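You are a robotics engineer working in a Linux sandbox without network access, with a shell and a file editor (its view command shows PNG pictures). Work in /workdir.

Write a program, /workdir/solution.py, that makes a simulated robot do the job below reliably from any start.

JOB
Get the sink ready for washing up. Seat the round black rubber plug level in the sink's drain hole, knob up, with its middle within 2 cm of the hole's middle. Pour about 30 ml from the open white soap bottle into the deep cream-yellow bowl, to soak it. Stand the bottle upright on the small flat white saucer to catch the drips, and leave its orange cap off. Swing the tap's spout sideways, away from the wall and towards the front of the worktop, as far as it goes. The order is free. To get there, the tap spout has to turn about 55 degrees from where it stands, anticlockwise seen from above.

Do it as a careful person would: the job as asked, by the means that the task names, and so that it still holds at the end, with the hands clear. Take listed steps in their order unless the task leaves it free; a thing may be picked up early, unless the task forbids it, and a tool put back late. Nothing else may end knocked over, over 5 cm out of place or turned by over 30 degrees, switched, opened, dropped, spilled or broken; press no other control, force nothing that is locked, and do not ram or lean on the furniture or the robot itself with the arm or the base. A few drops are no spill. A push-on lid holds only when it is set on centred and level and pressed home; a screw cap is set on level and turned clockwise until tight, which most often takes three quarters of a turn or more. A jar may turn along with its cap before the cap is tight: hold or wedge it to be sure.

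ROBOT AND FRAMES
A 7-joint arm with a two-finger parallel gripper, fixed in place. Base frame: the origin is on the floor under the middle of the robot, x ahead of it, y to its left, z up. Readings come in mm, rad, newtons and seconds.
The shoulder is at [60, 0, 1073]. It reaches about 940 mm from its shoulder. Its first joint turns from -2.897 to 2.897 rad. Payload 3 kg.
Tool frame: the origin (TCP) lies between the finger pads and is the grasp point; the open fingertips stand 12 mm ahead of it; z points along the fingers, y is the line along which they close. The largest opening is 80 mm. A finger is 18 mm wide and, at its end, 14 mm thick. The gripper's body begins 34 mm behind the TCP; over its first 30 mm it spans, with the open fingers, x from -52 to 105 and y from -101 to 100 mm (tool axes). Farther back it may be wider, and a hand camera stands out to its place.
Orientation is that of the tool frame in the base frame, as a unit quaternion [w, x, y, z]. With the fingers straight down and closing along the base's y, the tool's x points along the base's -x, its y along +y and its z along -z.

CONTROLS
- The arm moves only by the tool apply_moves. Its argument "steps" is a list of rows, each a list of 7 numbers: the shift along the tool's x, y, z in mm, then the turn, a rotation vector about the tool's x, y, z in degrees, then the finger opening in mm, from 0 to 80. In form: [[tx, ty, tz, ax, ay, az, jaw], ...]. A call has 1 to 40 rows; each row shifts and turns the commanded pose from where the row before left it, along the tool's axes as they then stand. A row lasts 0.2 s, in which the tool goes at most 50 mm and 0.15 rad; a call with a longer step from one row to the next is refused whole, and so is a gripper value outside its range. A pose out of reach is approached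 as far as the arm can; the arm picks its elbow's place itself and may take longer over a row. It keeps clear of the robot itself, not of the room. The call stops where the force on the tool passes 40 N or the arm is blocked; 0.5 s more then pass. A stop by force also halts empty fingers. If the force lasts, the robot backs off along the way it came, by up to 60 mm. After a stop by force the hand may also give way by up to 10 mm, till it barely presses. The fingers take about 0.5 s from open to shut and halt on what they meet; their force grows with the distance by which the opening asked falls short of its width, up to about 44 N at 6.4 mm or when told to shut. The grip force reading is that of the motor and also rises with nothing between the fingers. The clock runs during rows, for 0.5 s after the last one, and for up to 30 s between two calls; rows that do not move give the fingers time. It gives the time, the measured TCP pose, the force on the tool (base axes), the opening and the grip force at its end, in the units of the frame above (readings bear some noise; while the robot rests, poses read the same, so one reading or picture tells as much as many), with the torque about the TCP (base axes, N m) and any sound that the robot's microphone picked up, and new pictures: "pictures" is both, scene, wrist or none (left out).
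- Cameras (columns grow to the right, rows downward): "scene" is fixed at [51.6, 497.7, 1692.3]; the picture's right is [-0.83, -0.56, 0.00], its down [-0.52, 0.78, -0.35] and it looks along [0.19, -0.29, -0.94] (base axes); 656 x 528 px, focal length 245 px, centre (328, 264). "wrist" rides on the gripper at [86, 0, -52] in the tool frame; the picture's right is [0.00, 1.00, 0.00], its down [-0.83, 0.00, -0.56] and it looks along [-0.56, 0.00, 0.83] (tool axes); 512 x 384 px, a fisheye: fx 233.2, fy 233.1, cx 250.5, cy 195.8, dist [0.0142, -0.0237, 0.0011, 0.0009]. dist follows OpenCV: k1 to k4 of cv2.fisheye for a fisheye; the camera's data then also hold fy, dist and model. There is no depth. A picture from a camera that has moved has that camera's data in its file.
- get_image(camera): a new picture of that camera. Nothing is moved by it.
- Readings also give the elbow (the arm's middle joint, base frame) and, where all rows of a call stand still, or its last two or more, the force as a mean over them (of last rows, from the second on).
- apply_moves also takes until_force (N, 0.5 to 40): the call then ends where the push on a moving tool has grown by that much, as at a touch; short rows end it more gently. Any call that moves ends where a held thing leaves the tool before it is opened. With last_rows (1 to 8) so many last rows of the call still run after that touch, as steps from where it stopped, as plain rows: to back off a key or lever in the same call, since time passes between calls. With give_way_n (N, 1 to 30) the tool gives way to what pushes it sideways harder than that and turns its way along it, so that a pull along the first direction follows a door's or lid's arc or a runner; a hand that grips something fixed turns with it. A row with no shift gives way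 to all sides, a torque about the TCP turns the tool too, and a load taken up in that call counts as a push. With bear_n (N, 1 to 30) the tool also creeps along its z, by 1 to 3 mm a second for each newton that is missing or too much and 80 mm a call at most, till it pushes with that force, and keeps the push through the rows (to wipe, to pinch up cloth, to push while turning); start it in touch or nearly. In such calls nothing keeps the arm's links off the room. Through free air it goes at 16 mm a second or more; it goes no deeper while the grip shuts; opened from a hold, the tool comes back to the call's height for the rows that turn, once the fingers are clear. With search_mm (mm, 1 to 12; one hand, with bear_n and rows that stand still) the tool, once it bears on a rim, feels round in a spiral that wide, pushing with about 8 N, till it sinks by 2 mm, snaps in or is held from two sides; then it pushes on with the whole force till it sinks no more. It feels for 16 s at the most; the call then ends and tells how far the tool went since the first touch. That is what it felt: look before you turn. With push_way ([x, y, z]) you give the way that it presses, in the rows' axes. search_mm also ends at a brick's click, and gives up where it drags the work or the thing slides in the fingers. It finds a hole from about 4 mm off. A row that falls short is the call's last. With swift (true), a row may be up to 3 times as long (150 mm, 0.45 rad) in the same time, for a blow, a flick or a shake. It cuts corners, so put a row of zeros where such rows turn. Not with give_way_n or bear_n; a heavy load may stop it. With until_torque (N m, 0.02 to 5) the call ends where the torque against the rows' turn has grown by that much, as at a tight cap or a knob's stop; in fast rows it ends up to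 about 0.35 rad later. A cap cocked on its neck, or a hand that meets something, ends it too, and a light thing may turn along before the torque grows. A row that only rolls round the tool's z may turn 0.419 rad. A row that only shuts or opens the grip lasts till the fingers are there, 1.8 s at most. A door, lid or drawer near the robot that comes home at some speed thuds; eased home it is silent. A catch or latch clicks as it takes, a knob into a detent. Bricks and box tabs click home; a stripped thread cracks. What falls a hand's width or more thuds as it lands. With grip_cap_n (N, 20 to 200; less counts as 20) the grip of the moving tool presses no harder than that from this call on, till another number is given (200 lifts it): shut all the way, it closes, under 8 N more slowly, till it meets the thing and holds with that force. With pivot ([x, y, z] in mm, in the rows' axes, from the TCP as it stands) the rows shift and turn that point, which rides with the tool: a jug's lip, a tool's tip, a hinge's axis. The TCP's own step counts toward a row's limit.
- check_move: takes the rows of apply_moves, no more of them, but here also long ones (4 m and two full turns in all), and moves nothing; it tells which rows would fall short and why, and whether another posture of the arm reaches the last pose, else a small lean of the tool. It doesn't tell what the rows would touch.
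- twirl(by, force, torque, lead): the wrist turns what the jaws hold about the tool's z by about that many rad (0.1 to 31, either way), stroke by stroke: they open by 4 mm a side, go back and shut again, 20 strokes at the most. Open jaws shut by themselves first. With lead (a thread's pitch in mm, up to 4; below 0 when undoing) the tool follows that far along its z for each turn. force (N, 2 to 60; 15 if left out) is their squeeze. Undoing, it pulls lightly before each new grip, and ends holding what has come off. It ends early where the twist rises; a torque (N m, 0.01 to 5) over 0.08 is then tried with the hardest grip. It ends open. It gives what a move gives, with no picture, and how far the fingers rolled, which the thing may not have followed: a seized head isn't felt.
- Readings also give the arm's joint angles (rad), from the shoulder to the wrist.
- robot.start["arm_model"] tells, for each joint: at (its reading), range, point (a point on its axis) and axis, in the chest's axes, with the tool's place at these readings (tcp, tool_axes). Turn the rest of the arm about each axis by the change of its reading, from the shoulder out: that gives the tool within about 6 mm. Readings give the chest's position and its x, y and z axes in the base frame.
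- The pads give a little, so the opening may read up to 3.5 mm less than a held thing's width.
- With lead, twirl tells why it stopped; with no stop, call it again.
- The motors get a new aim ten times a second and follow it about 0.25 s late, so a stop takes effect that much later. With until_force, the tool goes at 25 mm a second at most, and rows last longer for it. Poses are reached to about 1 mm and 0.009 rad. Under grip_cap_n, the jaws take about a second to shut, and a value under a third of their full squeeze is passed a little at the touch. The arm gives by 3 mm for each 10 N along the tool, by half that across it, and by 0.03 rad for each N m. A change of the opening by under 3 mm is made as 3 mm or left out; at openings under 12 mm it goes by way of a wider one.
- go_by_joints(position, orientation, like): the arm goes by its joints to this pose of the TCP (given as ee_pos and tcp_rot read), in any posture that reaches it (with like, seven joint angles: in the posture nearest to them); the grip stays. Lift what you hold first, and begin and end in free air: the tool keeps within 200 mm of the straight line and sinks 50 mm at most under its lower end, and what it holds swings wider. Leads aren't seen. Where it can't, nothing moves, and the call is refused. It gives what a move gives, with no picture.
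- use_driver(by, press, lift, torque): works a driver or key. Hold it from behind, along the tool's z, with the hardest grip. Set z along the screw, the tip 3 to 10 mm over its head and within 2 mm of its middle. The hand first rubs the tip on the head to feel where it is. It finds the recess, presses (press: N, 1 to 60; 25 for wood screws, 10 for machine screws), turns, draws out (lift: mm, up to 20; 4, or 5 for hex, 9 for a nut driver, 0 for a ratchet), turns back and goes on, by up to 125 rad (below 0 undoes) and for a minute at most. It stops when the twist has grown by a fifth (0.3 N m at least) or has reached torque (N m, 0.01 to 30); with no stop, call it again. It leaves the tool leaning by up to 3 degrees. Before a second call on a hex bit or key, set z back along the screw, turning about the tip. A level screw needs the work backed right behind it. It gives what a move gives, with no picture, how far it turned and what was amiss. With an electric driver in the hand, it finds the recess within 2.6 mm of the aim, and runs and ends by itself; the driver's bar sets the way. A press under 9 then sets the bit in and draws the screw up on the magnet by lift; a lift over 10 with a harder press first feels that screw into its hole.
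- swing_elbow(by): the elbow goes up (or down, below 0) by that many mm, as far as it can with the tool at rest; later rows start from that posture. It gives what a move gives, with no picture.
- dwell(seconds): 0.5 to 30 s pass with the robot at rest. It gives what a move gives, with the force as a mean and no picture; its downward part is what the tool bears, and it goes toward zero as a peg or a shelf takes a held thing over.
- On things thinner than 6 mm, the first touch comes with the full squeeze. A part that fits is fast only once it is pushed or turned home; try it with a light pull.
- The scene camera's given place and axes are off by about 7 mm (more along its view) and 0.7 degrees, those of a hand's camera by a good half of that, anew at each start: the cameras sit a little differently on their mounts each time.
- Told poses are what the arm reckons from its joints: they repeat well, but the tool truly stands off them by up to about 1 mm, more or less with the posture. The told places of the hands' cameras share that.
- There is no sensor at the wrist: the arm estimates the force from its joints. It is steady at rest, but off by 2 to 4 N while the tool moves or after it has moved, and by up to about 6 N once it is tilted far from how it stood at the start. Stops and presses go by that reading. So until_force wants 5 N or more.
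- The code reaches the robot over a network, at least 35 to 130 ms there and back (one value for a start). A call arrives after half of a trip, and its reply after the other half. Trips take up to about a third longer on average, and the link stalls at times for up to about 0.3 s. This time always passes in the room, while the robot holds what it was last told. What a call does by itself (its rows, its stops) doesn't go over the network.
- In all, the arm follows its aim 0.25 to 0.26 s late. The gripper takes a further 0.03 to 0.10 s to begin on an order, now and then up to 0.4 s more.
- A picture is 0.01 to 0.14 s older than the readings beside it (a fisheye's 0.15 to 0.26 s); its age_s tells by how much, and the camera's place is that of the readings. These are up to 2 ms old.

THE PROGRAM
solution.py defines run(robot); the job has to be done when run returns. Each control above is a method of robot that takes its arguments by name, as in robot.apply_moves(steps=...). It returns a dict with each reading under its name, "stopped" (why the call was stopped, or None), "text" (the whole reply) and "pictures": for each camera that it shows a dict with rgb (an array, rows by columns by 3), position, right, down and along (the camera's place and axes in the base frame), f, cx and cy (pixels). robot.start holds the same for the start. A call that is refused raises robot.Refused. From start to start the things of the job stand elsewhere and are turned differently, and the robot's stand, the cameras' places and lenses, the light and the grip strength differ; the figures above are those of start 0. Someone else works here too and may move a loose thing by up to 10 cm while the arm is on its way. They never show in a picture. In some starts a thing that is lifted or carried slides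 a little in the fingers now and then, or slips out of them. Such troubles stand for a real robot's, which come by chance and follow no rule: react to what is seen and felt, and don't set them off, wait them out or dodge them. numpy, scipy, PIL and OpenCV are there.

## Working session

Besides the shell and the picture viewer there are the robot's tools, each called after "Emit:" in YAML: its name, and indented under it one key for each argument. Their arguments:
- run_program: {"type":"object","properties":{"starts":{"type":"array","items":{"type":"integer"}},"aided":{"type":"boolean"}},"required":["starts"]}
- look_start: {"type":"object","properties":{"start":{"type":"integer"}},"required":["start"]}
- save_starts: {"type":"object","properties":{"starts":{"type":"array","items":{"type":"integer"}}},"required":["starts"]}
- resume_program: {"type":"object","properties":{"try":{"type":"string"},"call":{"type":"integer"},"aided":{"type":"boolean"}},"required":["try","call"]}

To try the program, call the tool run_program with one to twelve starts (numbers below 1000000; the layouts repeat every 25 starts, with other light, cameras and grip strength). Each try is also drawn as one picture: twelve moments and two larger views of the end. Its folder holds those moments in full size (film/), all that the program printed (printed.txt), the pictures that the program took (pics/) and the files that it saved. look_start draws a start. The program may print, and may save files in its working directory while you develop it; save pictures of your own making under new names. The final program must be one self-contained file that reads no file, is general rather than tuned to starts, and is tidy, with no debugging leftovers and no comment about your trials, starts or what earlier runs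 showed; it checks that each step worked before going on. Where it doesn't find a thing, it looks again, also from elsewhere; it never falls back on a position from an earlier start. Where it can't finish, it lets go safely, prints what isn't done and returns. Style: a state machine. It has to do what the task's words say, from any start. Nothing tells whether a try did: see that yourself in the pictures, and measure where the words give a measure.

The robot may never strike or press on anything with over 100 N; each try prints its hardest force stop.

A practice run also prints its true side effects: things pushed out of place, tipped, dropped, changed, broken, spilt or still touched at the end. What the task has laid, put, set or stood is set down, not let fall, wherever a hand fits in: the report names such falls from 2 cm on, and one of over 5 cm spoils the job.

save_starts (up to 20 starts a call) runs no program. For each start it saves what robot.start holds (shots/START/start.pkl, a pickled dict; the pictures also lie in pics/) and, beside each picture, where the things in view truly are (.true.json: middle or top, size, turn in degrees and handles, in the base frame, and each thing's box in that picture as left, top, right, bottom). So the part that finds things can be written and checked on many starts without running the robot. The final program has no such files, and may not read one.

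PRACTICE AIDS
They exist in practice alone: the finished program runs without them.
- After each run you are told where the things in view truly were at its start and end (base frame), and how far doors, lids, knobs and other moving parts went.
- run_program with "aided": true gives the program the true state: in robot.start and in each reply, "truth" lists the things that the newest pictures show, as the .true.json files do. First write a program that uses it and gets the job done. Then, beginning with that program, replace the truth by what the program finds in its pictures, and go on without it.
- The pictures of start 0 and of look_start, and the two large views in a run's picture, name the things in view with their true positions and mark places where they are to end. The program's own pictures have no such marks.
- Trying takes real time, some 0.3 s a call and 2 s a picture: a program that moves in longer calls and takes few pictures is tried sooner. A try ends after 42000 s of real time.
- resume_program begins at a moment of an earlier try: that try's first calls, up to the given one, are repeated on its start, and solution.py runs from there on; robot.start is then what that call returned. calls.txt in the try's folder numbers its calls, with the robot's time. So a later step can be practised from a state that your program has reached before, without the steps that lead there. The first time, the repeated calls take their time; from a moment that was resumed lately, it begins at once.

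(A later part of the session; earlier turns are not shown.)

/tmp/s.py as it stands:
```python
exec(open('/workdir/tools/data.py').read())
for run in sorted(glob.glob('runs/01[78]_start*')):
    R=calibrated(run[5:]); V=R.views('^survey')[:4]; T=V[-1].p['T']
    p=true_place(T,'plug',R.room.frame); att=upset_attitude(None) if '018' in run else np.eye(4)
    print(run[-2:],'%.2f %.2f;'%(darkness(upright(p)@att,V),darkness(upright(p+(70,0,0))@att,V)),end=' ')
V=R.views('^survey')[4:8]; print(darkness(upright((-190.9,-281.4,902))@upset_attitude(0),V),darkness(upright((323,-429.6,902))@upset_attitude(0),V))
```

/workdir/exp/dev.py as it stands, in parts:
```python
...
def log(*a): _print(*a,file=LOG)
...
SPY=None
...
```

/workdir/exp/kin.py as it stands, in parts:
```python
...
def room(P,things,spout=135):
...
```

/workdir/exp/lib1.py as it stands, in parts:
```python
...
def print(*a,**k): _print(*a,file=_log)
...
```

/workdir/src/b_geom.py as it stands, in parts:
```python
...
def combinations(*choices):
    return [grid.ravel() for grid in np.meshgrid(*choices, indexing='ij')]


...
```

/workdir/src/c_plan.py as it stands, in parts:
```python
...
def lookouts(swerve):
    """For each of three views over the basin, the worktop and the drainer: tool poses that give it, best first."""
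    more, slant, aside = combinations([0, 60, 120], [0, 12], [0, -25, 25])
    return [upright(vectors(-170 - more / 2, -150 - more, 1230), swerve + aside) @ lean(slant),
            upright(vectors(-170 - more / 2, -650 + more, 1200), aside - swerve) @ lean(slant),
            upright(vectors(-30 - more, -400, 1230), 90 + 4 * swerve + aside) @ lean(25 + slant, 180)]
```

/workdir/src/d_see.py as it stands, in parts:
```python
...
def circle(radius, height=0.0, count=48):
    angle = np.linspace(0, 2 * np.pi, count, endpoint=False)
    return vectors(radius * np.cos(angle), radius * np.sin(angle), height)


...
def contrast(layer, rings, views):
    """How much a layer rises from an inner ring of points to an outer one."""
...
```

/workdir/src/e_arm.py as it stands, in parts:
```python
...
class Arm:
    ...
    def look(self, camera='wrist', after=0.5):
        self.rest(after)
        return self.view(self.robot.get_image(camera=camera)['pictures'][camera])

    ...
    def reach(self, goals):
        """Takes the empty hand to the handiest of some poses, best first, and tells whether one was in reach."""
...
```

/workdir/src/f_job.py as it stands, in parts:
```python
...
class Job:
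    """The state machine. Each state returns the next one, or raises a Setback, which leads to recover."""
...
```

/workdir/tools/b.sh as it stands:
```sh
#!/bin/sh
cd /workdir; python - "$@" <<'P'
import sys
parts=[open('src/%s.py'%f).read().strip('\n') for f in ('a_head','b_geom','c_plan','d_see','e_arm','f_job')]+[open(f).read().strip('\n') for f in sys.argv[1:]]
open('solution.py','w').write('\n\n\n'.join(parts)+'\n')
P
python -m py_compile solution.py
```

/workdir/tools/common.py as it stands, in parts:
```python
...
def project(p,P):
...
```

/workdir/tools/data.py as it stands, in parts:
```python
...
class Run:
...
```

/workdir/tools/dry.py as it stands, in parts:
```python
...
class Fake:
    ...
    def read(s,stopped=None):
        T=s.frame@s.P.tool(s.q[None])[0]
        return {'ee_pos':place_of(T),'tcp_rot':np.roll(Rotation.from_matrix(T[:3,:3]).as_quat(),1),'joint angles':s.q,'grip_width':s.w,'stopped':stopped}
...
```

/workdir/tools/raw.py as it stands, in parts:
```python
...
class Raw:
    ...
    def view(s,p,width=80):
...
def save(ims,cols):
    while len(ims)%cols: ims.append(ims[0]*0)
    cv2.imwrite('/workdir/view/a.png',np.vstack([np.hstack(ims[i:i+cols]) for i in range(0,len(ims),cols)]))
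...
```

Emit:
run_program:
  starts: [112,113,114,115,116,117,118,119,120,121,122,123]
  aided: false

```text
start 112: the program ran to its end; ended at 295 s after 213 calls; force stops 0; side effects: none; picture: runs/028_start112/film.png
truly, at the start (base frame, mm): sink plug middle [477.0, 385.0, 915.0], turned -94.0 degrees; kitchen sink bowl top [294.0, 537.0, 749.0], turned -135.0 degrees; dish soap bottle middle [641.0, 457.0, 996.0], turned -121.0 degrees; yellow cereal bowl middle [546.0, 156.0, 932.0], turned -125.0 degrees; saucer middle [891.0, -148.0, 912.0], turned -35.0 degrees; tap spout middle [465.0, 537.0, 1085.0], turned to 20.0 degrees (shut -10.0, open 75.0)
truly, at the end (base frame, mm): sink plug middle [294.0, 538.0, 777.0], turned -139.0 degrees; kitchen sink bowl top [294.0, 537.0, 749.0], turned -135.0 degrees; dish soap bottle middle [890.0, -144.0, 1002.0], turned 156.0 degrees; yellow cereal bowl middle [546.0, 156.0, 932.0], turned -125.0 degrees; saucer middle [891.0, -148.0, 912.0], turned -35.0 degrees; tap spout middle [498.0, 474.0, 1085.0], turned to 75.0 degrees (shut -10.0, open 75.0); kitchen tap lever middle [536.0, 466.0, 1000.0], turned to -0.0 degrees (shut 0.0, open 28.0); lid middle [749.0, 283.0, 910.0], turned -135.0 degrees
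truly, parts that move: tap spout turns from -10 (shut) to 75 (open) degrees: 20 at the start, 19.4 to 75 on the way, 75 at the end; kitchen tap lever turns from 0 (shut) to 28 (open) degrees: -0 at the start, -0 to -0 on the way, -0 at the end; kettle lid turns from 0 (shut) to 80 (open) degrees: -0 at the start, -0 to -0 on the way, -0 at the end; hob power key slides from 0 (shut) to 2 (open) mm: -0 at the start, -0 to -0 on the way, -0 at the end; hob minus key slides from 0 (shut) to 2 (open) mm: -0 at the start, -0 to -0 on the way, -0 at the end; hob plus key slides from 0 (shut) to 2 (open) mm: -0 at the start, -0 to -0 on the way, -0 at the end; sink cupboard door turns from 0 (shut) to 95 (open) degrees: 0 at the start, 0 to 0 on the way, 0 at the end
Poured about 29 ml.
All done.

start 113: the program ran to its end; ended at 352 s after 267 calls; force stops 0; side effects: none; picture: runs/028_start113/film.png
truly, at the start (base frame, mm): sink plug middle [619.0, 413.0, 915.0], turned 170.0 degrees; kitchen sink bowl top [294.0, 608.0, 749.0], turned -135.0 degrees; dish soap bottle middle [493.0, 461.0, 996.0], turned -128.0 degrees; yellow cereal bowl middle [549.0, 270.0, 932.0], turned 43.0 degrees; saucer middle [650.0, 32.0, 912.0], turned -33.0 degrees; tap spout middle [465.0, 608.0, 1085.0], turned to 20.0 degrees (shut -10.0, open 75.0)
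truly, at the end (base frame, mm): sink plug middle [293.0, 608.0, 776.0], turned -115.0 degrees; kitchen sink bowl top [294.0, 608.0, 749.0], turned -135.0 degrees; dish soap bottle middle [652.0, 34.0, 1002.0], turned -180.0 degrees; yellow cereal bowl middle [549.0, 270.0, 932.0], turned 43.0 degrees; saucer middle [650.0, 32.0, 912.0], turned -33.0 degrees; tap spout middle [498.0, 545.0, 1085.0], turned to 75.0 degrees (shut -10.0, open 75.0); kitchen tap lever middle [536.0, 537.0, 1000.0], turned to 0.0 degrees (shut 0.0, open 28.0); lid middle [749.0, 354.0, 910.0], turned -135.0 degrees
truly, parts that move: tap spout turns from -10 (shut) to 75 (open) degrees: 20 at the start, 20 to 75 on the way, 75 at the end; kitchen tap lever turns from 0 (shut) to 28 (open) degrees: -0 at the start, -0 to -0 on the way, 0 at the end; kettle lid turns from 0 (shut) to 80 (open) degrees: -0 at the start, -0 to -0 on the way, -0 at the end; kettle switch turns from 0 (shut) to 14 (open) degrees: 0 at the start, 0 to 0 on the way, 0 at the end
Poured about 29 ml.
All done.

start 114: the program ran to its end; ended at 329 s after 238 calls; force stops 0; side effects: none; picture: runs/028_start114/film.png
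truly, at the start (base frame, mm): sink plug middle [409.0, 221.0, 915.0], turned 52.0 degrees; kitchen sink bowl top [294.0, 537.0, 749.0], turned -135.0 degrees; dish soap bottle middle [634.0, 278.0, 996.0], turned 106.0 degrees; yellow cereal bowl middle [536.0, 132.0, 932.0], turned -128.0 degrees; saucer middle [763.0, -70.0, 912.0], turned -80.0 degrees; tap spout middle [465.0, 537.0, 1085.0], turned to 20.0 degrees (shut -10.0, open 75.0); sink wall cupboard flap middle [335.0, 526.0, 1719.0], turned to 0.0 degrees (shut 0.0, open 88.0)
truly, at the end (base frame, mm): sink plug middle [293.0, 537.0, 777.0], turned 106.0 degrees; kitchen sink bowl top [294.0, 537.0, 749.0], turned -135.0 degrees; dish soap bottle middle [763.0, -71.0, 1002.0], turned 69.0 degrees; yellow cereal bowl middle [536.0, 132.0, 932.0], turned -128.0 degrees; saucer middle [763.0, -70.0, 912.0], turned -80.0 degrees; tap spout middle [498.0, 474.0, 1085.0], turned to 75.0 degrees (shut -10.0, open 75.0); kitchen tap lever middle [536.0, 466.0, 1000.0], turned to -0.0 degrees (shut 0.0, open 28.0); lid middle [750.0, 283.0, 910.0], turned -135.0 degrees
truly, parts that move: tap spout turns from -10 (shut) to 75 (open) degrees: 20 at the start, 19.9 to 75 on the way, 75 at the end; sink wall cupboard flap turns from 0 (shut) to 88 (open) degrees: 0 at the start, 0 to 0 on the way, 0 at the end; kitchen tap lever turns from 0 (shut) to 28 (open) degrees: -0 at the start, -0 to -0 on the way, -0 at the end; kettle lid turns from 0 (shut) to 80 (open) degrees: -0 at the start, -0 to -0 on the way, -0 at the end; kettle switch turns from 0 (shut) to 14 (open) degrees: 0 at the start, 0 to 0 on the way, 0 at the end; dishwasher program dial turns from 0 (shut) to 240 (open) degrees: 0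 at the start, 0 to 0 on the way, 0 at the end; hob power key slides from 0 (shut) to 2 (open) mm: -0 at the start, -0 to -0 on the way, -0 at the end; sink cupboard door turns from 0 (shut) to 95 (open) degrees: 0 at the start, 0 to 0 on the way, 0 at the end
Poured about 28 ml.
Once more: the plug has been moved.
All done.

start 115: the program ran to its end; ended at 292 s after 223 calls; force stops 0; side effects: none; picture: runs/028_start115/film.png
truly, at the start (base frame, mm): sink plug middle [567.0, 310.0, 915.0], turned -82.0 degrees; kitchen sink bowl top [400.0, 502.0, 749.0], turned -135.0 degrees; dish soap bottle middle [663.0, 245.0, 996.0], turned 116.0 degrees; yellow cereal bowl middle [646.0, 46.0, 932.0], turned -45.0 degrees; saucer middle [771.0, -146.0, 912.0], turned 75.0 degrees; tap spout middle [572.0, 502.0, 1085.0], turned to 20.0 degrees (shut -10.0, open 75.0)
truly, at the end (base frame, mm): sink plug middle [400.0, 502.0, 776.0], turned -111.0 degrees; kitchen sink bowl top [400.0, 502.0, 749.0], turned -135.0 degrees; dish soap bottle middle [767.0, -147.0, 1002.0], turned 79.0 degrees; yellow cereal bowl middle [646.0, 46.0, 932.0], turned -45.0 degrees; saucer middle [771.0, -146.0, 912.0], turned 75.0 degrees; tap spout middle [604.0, 438.0, 1085.0], turned to 75.0 degrees (shut -10.0, open 75.0); kitchen tap lever middle [642.0, 430.0, 1000.0], turned to -0.0 degrees (shut 0.0, open 28.0); lid middle [856.0, 247.0, 910.0], turned -135.0 degrees
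truly, parts that move: tap spout turns from -10 (shut) to 75 (open) degrees: 20 at the start, 19.9 to 75 on the way, 75 at the end; kitchen tap lever turns from 0 (shut) to 28 (open) degrees: -0 at the start, -0 to -0 on the way, -0 at the end; kettle switch turns from 0 (shut) to 14 (open) degrees: 0 at the start, 0 to 0 on the way, 0 at the end; dishwasher program dial turns from 0 (shut) to 240 (open) degrees: 0 at the start, 0 to 0 on the way, 0 at the end; dishwasher start button slides from 0 (shut) to 2 (open) mm: -0 at the start, -0 to -0 on the way, -0 at the end; kettle lid turns from 0 (shut) to 80 (open) degrees: -0 at the start, -0 to -0 on the way, -0 at the end
Poured about 29 ml.
All done.

start 116: the program ran to its end; ended at 284 s after 228 calls; force stops 0; side effects: none; picture: runs/028_start116/film.png
truly, at the start (base frame, mm): sink plug middle [620.0, -153.0, 915.0], turned -101.0 degrees; kitchen sink bowl top [638.0, 72.0, 749.0], turned -180.0 degrees; dish soap bottle middle [756.0, -366.0, 996.0], turned 178.0 degrees; yellow cereal bowl middle [528.0, -416.0, 932.0], turned 63.0 degrees; saucer middle [493.0, -615.0, 912.0], turned -36.0 degrees; tap spout middle [759.0, -49.0, 1085.0], turned to 20.0 degrees (shut -10.0, open 75.0); sink wall cupboard flap middle [659.0, 34.0, 1719.0], turned to 0.0 degrees (shut 0.0, open 88.0)
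truly, at the end (base frame, mm): sink plug middle [638.0, 71.0, 776.0], turned -100.0 degrees; kitchen sink bowl top [638.0, 72.0, 749.0], turned -180.0 degrees; dish soap bottle middle [494.0, -615.0, 1002.0], turned 150.0 degrees; yellow cereal bowl middle [528.0, -416.0, 932.0], turned 63.0 degrees; saucer middle [493.0, -615.0, 912.0], turned -36.0 degrees; tap spout middle [737.0, -117.0, 1085.0], turned to 75.0 degrees (shut -10.0, open 75.0); kitchen tap lever middle [758.0, -150.0, 1000.0], turned to -0.0 degrees (shut 0.0, open 28.0); lid middle [780.0, -430.0, 910.0], turned -180.0 degrees
truly, parts that move: tap spout turns from -10 (shut) to 75 (open) degrees: 20 at the start, 18.7 to 75 on the way, 75 at the end; sink wall cupboard flap turns from 0 (shut) to 88 (open) degrees: 0 at the start, 0 to 0 on the way, 0 at the end; kitchen tap lever turns from 0 (shut) to 28 (open) degrees: -0 at the start, -0 to -0 on the way, -0 at the end; kettle lid turns from 0 (shut) to 80 (open) degrees: -0 at the start, -0 to -0 on the way, -0 at the end; kettle switch turns from 0 (shut) to 14 (open) degrees: 0 at the start, 0 to 0 on the way, 0 at the end; dishwasher power button slides from 0 (shut) to 2 (open) mm: -0 at the start, -0 to -0 on the way, -0 at the end; dishwasher program dial turns from 0 (shut) to 240 (open) degrees: 0 at the start, 0 to 0 on the way, 0 at the end; dishwasher start button slides from 0 (shut) to 2 (open) mm: -0 at the start, -0 to -0 on the way, -0 at the end
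Poured about 32 ml.
All done.

start 117: the program ran to its end; ended at 317 s after 229 calls; force stops 0; side effects: none; picture: runs/028_start117/film.png
truly, at the start (base frame, mm): sink plug middle [537.0, 161.0, 915.0], turned 173.0 degrees; kitchen sink bowl top [588.0, 472.0, 749.0], turned -180.0 degrees; dish soap bottle middle [662.0, 117.0, 996.0], turned 30.0 degrees; yellow cereal bowl middle [524.0, -6.0, 932.0], turned 96.0 degrees; saucer middle [517.0, -386.0, 912.0], turned -26.0 degrees; tap spout middle [709.0, 351.0, 1085.0], turned to 20.0 degrees (shut -10.0, open 75.0)
truly, at the end (base frame, mm): sink plug middle [589.0, 471.0, 776.0], turned -128.0 degrees; kitchen sink bowl top [588.0, 472.0, 749.0], turned -180.0 degrees; dish soap bottle middle [522.0, -381.0, 1002.0], turned 0.0 degrees; yellow cereal bowl middle [524.0, -6.0, 932.0], turned 96.0 degrees; saucer middle [517.0, -386.0, 912.0], turned -27.0 degrees; tap spout middle [687.0, 283.0, 1085.0], turned to 75.0 degrees (shut -10.0, open 75.0); kitchen tap lever middle [708.0, 250.0, 1000.0], turned to -0.0 degrees (shut 0.0, open 28.0); lid middle [730.0, -30.0, 910.0], turned -180.0 degrees
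truly, parts that move: tap spout turns from -10 (shut) to 75 (open) degrees: 20 at the start, 20 to 75 on the way, 75 at the end; kitchen tap lever turns from 0 (shut) to 28 (open) degrees: -0 at the start, -0 to -0 on the way, -0 at the end; kettle lid turns from 0 (shut) to 80 (open) degrees: -0 at the start, -0 to -0 on the way, -0 at the end; kettle switch turns from 0 (shut) to 14 (open) degrees: 0 at the start, 0 to 0 on the way, 0 at the end; dishwasher program dial turns from 0 (shut) to 240 (open) degrees: 0 at the start, 0 to 0 on the way, 0 at the end
Poured about 31 ml.
All done.

start 118: the program ran to its end; ended at 308 s after 224 calls; force stops 0; side effects: none; picture: runs/028_start118/film.png
truly, at the start (base frame, mm): sink plug middle [340.0, 387.0, 915.0], turned 99.0 degrees; kitchen sink bowl top [223.0, 608.0, 749.0], turned -135.0 degrees; dish soap bottle middle [641.0, 258.0, 996.0], turned 28.0 degrees; yellow cereal bowl middle [463.0, 214.0, 932.0], turned -60.0 degrees; saucer middle [796.0, -85.0, 912.0], turned 62.0 degrees; tap spout middle [395.0, 608.0, 1085.0], turned to 20.0 degrees (shut -10.0, open 75.0); kitchen tap lever middle [465.0, 537.0, 1000.0], turned to -0.0 degrees (shut 0.0, open 28.0)
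truly, at the end (base frame, mm): sink plug middle [223.0, 609.0, 777.0], turned -96.0 degrees; kitchen sink bowl top [223.0, 608.0, 749.0], turned -135.0 degrees; dish soap bottle middle [792.0, -86.0, 1002.0], turned -16.0 degrees; yellow cereal bowl middle [463.0, 214.0, 932.0], turned -60.0 degrees; saucer middle [796.0, -85.0, 912.0], turned 62.0 degrees; tap spout middle [427.0, 545.0, 1085.0], turned to 75.0 degrees (shut -10.0, open 75.0); kitchen tap lever middle [465.0, 537.0, 1000.0], turned to -0.0 degrees (shut 0.0, open 28.0); lid middle [679.0, 354.0, 910.0], turned -135.0 degrees
truly, parts that move: tap spout turns from -10 (shut) to 75 (open) degrees: 20 at the start, 20 to 75 on the way, 75 at the end; kitchen tap lever turns from 0 (shut) to 28 (open) degrees: -0 at the start, -0 to -0 on the way, -0 at the end; kettle lid turns from 0 (shut) to 80 (open) degrees: -0 at the start, -0 to -0 on the way, -0 at the end; kettle switch turns from 0 (shut) to 14 (open) degrees: 0 at the start, 0 to 0 on the way, 0 at the end; dishwasher program dial turns from 0 (shut) to 240 (open) degrees: 0 at the start, 0 to 0 on the way, 0 at the end; hob power key slides from 0 (shut) to 2 (open) mm: -0 at the start, -0 to -0 on the way, -0 at the end; hob minus key slides from 0 (shut) to 2 (open) mm: -0 at the start, -0 to -0 on the way, -0 at the end; hob plus key slides from 0 (shut) to 2 (open) mm: -0 at the start, -0 to -0 on the way, -0 at the end
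Poured about 28 ml.
All done.

start 119: the program ran to its end; ended at 294 s after 222 calls; force stops 0; side effects: none; picture: runs/028_start119/film.png
truly, at the start (base frame, mm): sink plug middle [435.0, 499.0, 915.0], turned -69.0 degrees; kitchen sink bowl top [82.0, 750.0, 749.0], turned -135.0 degrees; dish soap bottle middle [496.0, 408.0, 996.0], turned -160.0 degrees; yellow cereal bowl middle [367.0, 319.0, 932.0], turned -90.0 degrees; saucer middle [657.0, 151.0, 912.0], turned -127.0 degrees; tap spout middle [253.0, 749.0, 1085.0], turned to 20.0 degrees (shut -10.0, open 75.0)
truly, at the end (base frame, mm): sink plug middle [81.0, 749.0, 777.0], turned 172.0 degrees; kitchen sink bowl top [82.0, 750.0, 749.0], turned -135.0 degrees; yellow cereal bowl middle [367.0, 319.0, 932.0], turned -90.0 degrees; tap spout middle [286.0, 686.0, 1085.0], turned to 75.0 degrees (shut -10.0, open 75.0); kitchen tap lever middle [324.0, 678.0, 1000.0], turned to -0.0 degrees (shut 0.0, open 28.0); lid middle [537.0, 495.0, 910.0], turned -135.0 degrees
truly, parts that move: tap spout turns from -10 (shut) to 75 (open) degrees: 20 at the start, 20 to 75 on the way, 75 at the end; kitchen tap lever turns from 0 (shut) to 28 (open) degrees: -0 at the start, -0 to -0 on the way, -0 at the end; kettle lid turns from 0 (shut) to 80 (open) degrees: -0 at the start, -0 to -0 on the way, -0 at the end; kettle switch turns from 0 (shut) to 14 (open) degrees: 0 at the start, 0 to 0 on the way, 0 at the end; sink cupboard door turns from 0 (shut) to 95 (open) degrees: 0 at the start, 0 to 0 on the way, 0 at the end
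Poured about 30 ml.
All done.

start 120: the program ran to its end; ended at 324 s after 262 calls; force stops 0; side effects: none; picture: runs/028_start120/film.png
truly, at the start (base frame, mm): sink plug middle [429.0, 494.0, 915.0], turned -126.0 degrees; kitchen sink bowl top [294.0, 679.0, 749.0], turned -135.0 degrees; dish soap bottle middle [602.0, 626.0, 996.0], turned 163.0 degrees; yellow cereal bowl middle [631.0, 351.0, 932.0], turned 55.0 degrees; saucer middle [803.0, 134.0, 912.0], turned -37.0 degrees; tap spout middle [465.0, 678.0, 1085.0], turned to 20.0 degrees (shut -10.0, open 75.0); sink wall cupboard flap middle [335.0, 667.0, 1719.0], turned to 0.0 degrees (shut 0.0, open 88.0)
truly, at the end (base frame, mm): sink plug middle [295.0, 679.0, 777.0], turned -131.0 degrees; kitchen sink bowl top [294.0, 679.0, 749.0], turned -135.0 degrees; yellow cereal bowl middle [631.0, 351.0, 932.0], turned 55.0 degrees; saucer middle [803.0, 134.0, 912.0], turned -37.0 degrees; tap spout middle [498.0, 615.0, 1085.0], turned to 75.0 degrees (shut -10.0, open 75.0); kitchen tap lever middle [536.0, 607.0, 1000.0], turned to -0.0 degrees (shut 0.0, open 28.0); lid middle [750.0, 424.0, 910.0], turned -135.0 degrees
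truly, parts that move: tap spout turns from -10 (shut) to 75 (open) degrees: 20 at the start, 20 to 75 on the way, 75 at the end; sink wall cupboard flap turns from 0 (shut) to 88 (open) degrees: 0 at the start, 0 to 0 on the way, 0 at the end; kitchen tap lever turns from 0 (shut) to 28 (open) degrees: -0 at the start, -0 to -0 on the way, -0 at the end; kettle lid turns from 0 (shut) to 80 (open) degrees: -0 at the start, -0 to -0 on the way, -0 at the end; kettle switch turns from 0 (shut) to 14 (open) degrees: 0 at the start, 0 to 0 on the way, 0 at the end
Poured about 28 ml.
All done.

start 121: the program ran to its end; ended at 313 s after 220 calls; force stops 0; side effects: none; picture: runs/028_start121/film.png
truly, at the start (base frame, mm): sink plug middle [376.0, 280.0, 915.0], turned 129.0 degrees; kitchen sink bowl top [223.0, 608.0, 749.0], turned -135.0 degrees; dish soap bottle middle [584.0, 413.0, 996.0], turned 130.0 degrees; yellow cereal bowl middle [496.0, 154.0, 932.0], turned 139.0 degrees; saucer middle [762.0, -44.0, 912.0], turned 99.0 degrees; tap spout middle [395.0, 608.0, 1085.0], turned to 20.0 degrees (shut -10.0, open 75.0)
truly, at the end (base frame, mm): sink plug middle [223.0, 609.0, 777.0], turned -81.0 degrees; kitchen sink bowl top [223.0, 608.0, 749.0], turned -135.0 degrees; dish soap bottle middle [759.0, -40.0, 1002.0], turned 91.0 degrees; yellow cereal bowl middle [496.0, 154.0, 932.0], turned 139.0 degrees; saucer middle [762.0, -44.0, 912.0], turned 99.0 degrees; tap spout middle [427.0, 545.0, 1085.0], turned to 75.0 degrees (shut -10.0, open 75.0); kitchen tap lever middle [465.0, 537.0, 1000.0], turned to -0.0 degrees (shut 0.0, open 28.0); lid middle [679.0, 354.0, 910.0], turned -135.0 degrees
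truly, parts that move: tap spout turns from -10 (shut) to 75 (open) degrees: 20 at the start, 19.5 to 75 on the way, 75 at the end; kitchen tap lever turns from 0 (shut) to 28 (open) degrees: -0 at the start, -0 to -0 on the way, -0 at the end; kettle lid turns from 0 (shut) to 80 (open) degrees: -0 at the start, -0 to -0 on the way, -0 at the end; kettle switch turns from 0 (shut) to 14 (open) degrees: 0 at the start, 0 to 0 on the way, 0 at the end
Poured about 32 ml.
All done.

start 122: the program ran to its end; ended at 516 s after 303 calls; force stops 0; side effects: none; picture: runs/028_start122/film.png
truly, at the start (base frame, mm): sink plug middle [515.0, 426.0, 915.0], turned 43.0 degrees; kitchen sink bowl top [223.0, 608.0, 749.0], turned -135.0 degrees; dish soap bottle middle [587.0, 492.0, 996.0], turned 38.0 degrees; yellow cereal bowl middle [505.0, 146.0, 932.0], turned -130.0 degrees; saucer middle [800.0, -34.0, 912.0], turned -180.0 degrees; tap spout middle [395.0, 608.0, 1085.0], turned to 20.0 degrees (shut -10.0, open 75.0)
truly, at the end (base frame, mm): sink plug middle [515.0, 426.0, 915.0], turned 43.0 degrees; kitchen sink bowl top [223.0, 608.0, 749.0], turned -135.0 degrees; dish soap bottle middle [797.0, -29.0, 1002.0], turned 0.0 degrees; yellow cereal bowl middle [505.0, 146.0, 932.0], turned -129.0 degrees; saucer middle [800.0, -34.0, 912.0], turned -180.0 degrees; tap spout middle [427.0, 545.0, 1085.0], turned to 75.0 degrees (shut -10.0, open 75.0); kitchen tap lever middle [465.0, 537.0, 1000.0], turned to -0.0 degrees (shut 0.0, open 28.0); lid middle [679.0, 354.0, 910.0], turned -135.0 degrees
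truly, parts that move: tap spout turns from -10 (shut) to 75 (open) degrees: 20 at the start, 18.6 to 75 on the way, 75 at the end; kitchen tap lever turns from 0 (shut) to 28 (open) degrees: -0 at the start, -0 to -0 on the way, -0 at the end; kettle lid turns from 0 (shut) to 80 (open) degrees: -0 at the start, -0 to -0 on the way, -0 at the end; kettle switch turns from 0 (shut) to 14 (open) degrees: 0 at the start, 0 to 0 on the way, 0 at the end
Poured about 31 ml.
plan_grasp: no grasp of the plug is in reach
plan_grasp: no grasp of the plug is in reach
plan_grasp: no grasp of the plug is in reach
plan_grasp: no grasp of the plug is in reach
plan_grasp: no grasp of the plug is in reach
plan_grasp: no grasp of the plug is in reach
plan_grasp: no grasp of the plug is in reach
plan_grasp: no grasp of the plug is in reach
Not done: seating the plug

start 123: the program ran to its end; ended at 295 s after 224 calls; force stops 0; side effects: none; picture: runs/028_start123/film.png
truly, at the start (base frame, mm): sink plug middle [455.0, 274.0, 915.0], turned -178.0 degrees; kitchen sink bowl top [294.0, 537.0, 749.0], turned -135.0 degrees; dish soap bottle middle [695.0, 384.0, 996.0], turned -127.0 degrees; yellow cereal bowl middle [575.0, 146.0, 932.0], turned 123.0 degrees; saucer middle [745.0, 48.0, 912.0], turned -82.0 degrees; tap spout middle [465.0, 537.0, 1085.0], turned to 20.0 degrees (shut -10.0, open 75.0); kitchen tap lever middle [536.0, 466.0, 1000.0], turned to -0.0 degrees (shut 0.0, open 28.0)
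truly, at the end (base frame, mm): sink plug middle [294.0, 538.0, 777.0], turned -171.0 degrees; kitchen sink bowl top [294.0, 537.0, 749.0], turned -135.0 degrees; dish soap bottle middle [745.0, 47.0, 1002.0], turned -142.0 degrees; yellow cereal bowl middle [575.0, 146.0, 932.0], turned 123.0 degrees; saucer middle [745.0, 48.0, 912.0], turned -82.0 degrees; tap spout middle [498.0, 474.0, 1085.0], turned to 75.0 degrees (shut -10.0, open 75.0); kitchen tap lever middle [536.0, 466.0, 1000.0], turned to -0.0 degrees (shut 0.0, open 28.0); lid middle [750.0, 283.0, 910.0], turned -135.0 degrees
truly, parts that move: tap spout turns from -10 (shut) to 75 (open) degrees: 20 at the start, 19.8 to 75 on the way, 75 at the end; kitchen tap lever turns from 0 (shut) to 28 (open) degrees: -0 at the start, -0 to -0 on the way, -0 at the end; kettle lid turns from 0 (shut) to 80 (open) degrees: -0 at the start, -0 to -0 on the way, -0 at the end; kettle switch turns from 0 (shut) to 14 (open) degrees: 0 at the start, 0 to 0 on the way, 0 at the end; dishwasher program dial turns from 0 (shut) to 240 (open) degrees: 0 at the start, 0 to 0 on the way, 0 at the end; dishwasher start button slides from 0 (shut) to 2 (open) mm: -0 at the start, -0 to -0 on the way, -0 at the end; sink cupboard door turns from 0 (shut) to 95 (open) degrees: 0 at the start, 0 to 0 on the way, 0 at the end
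Poured about 28 ml.
All done.
```

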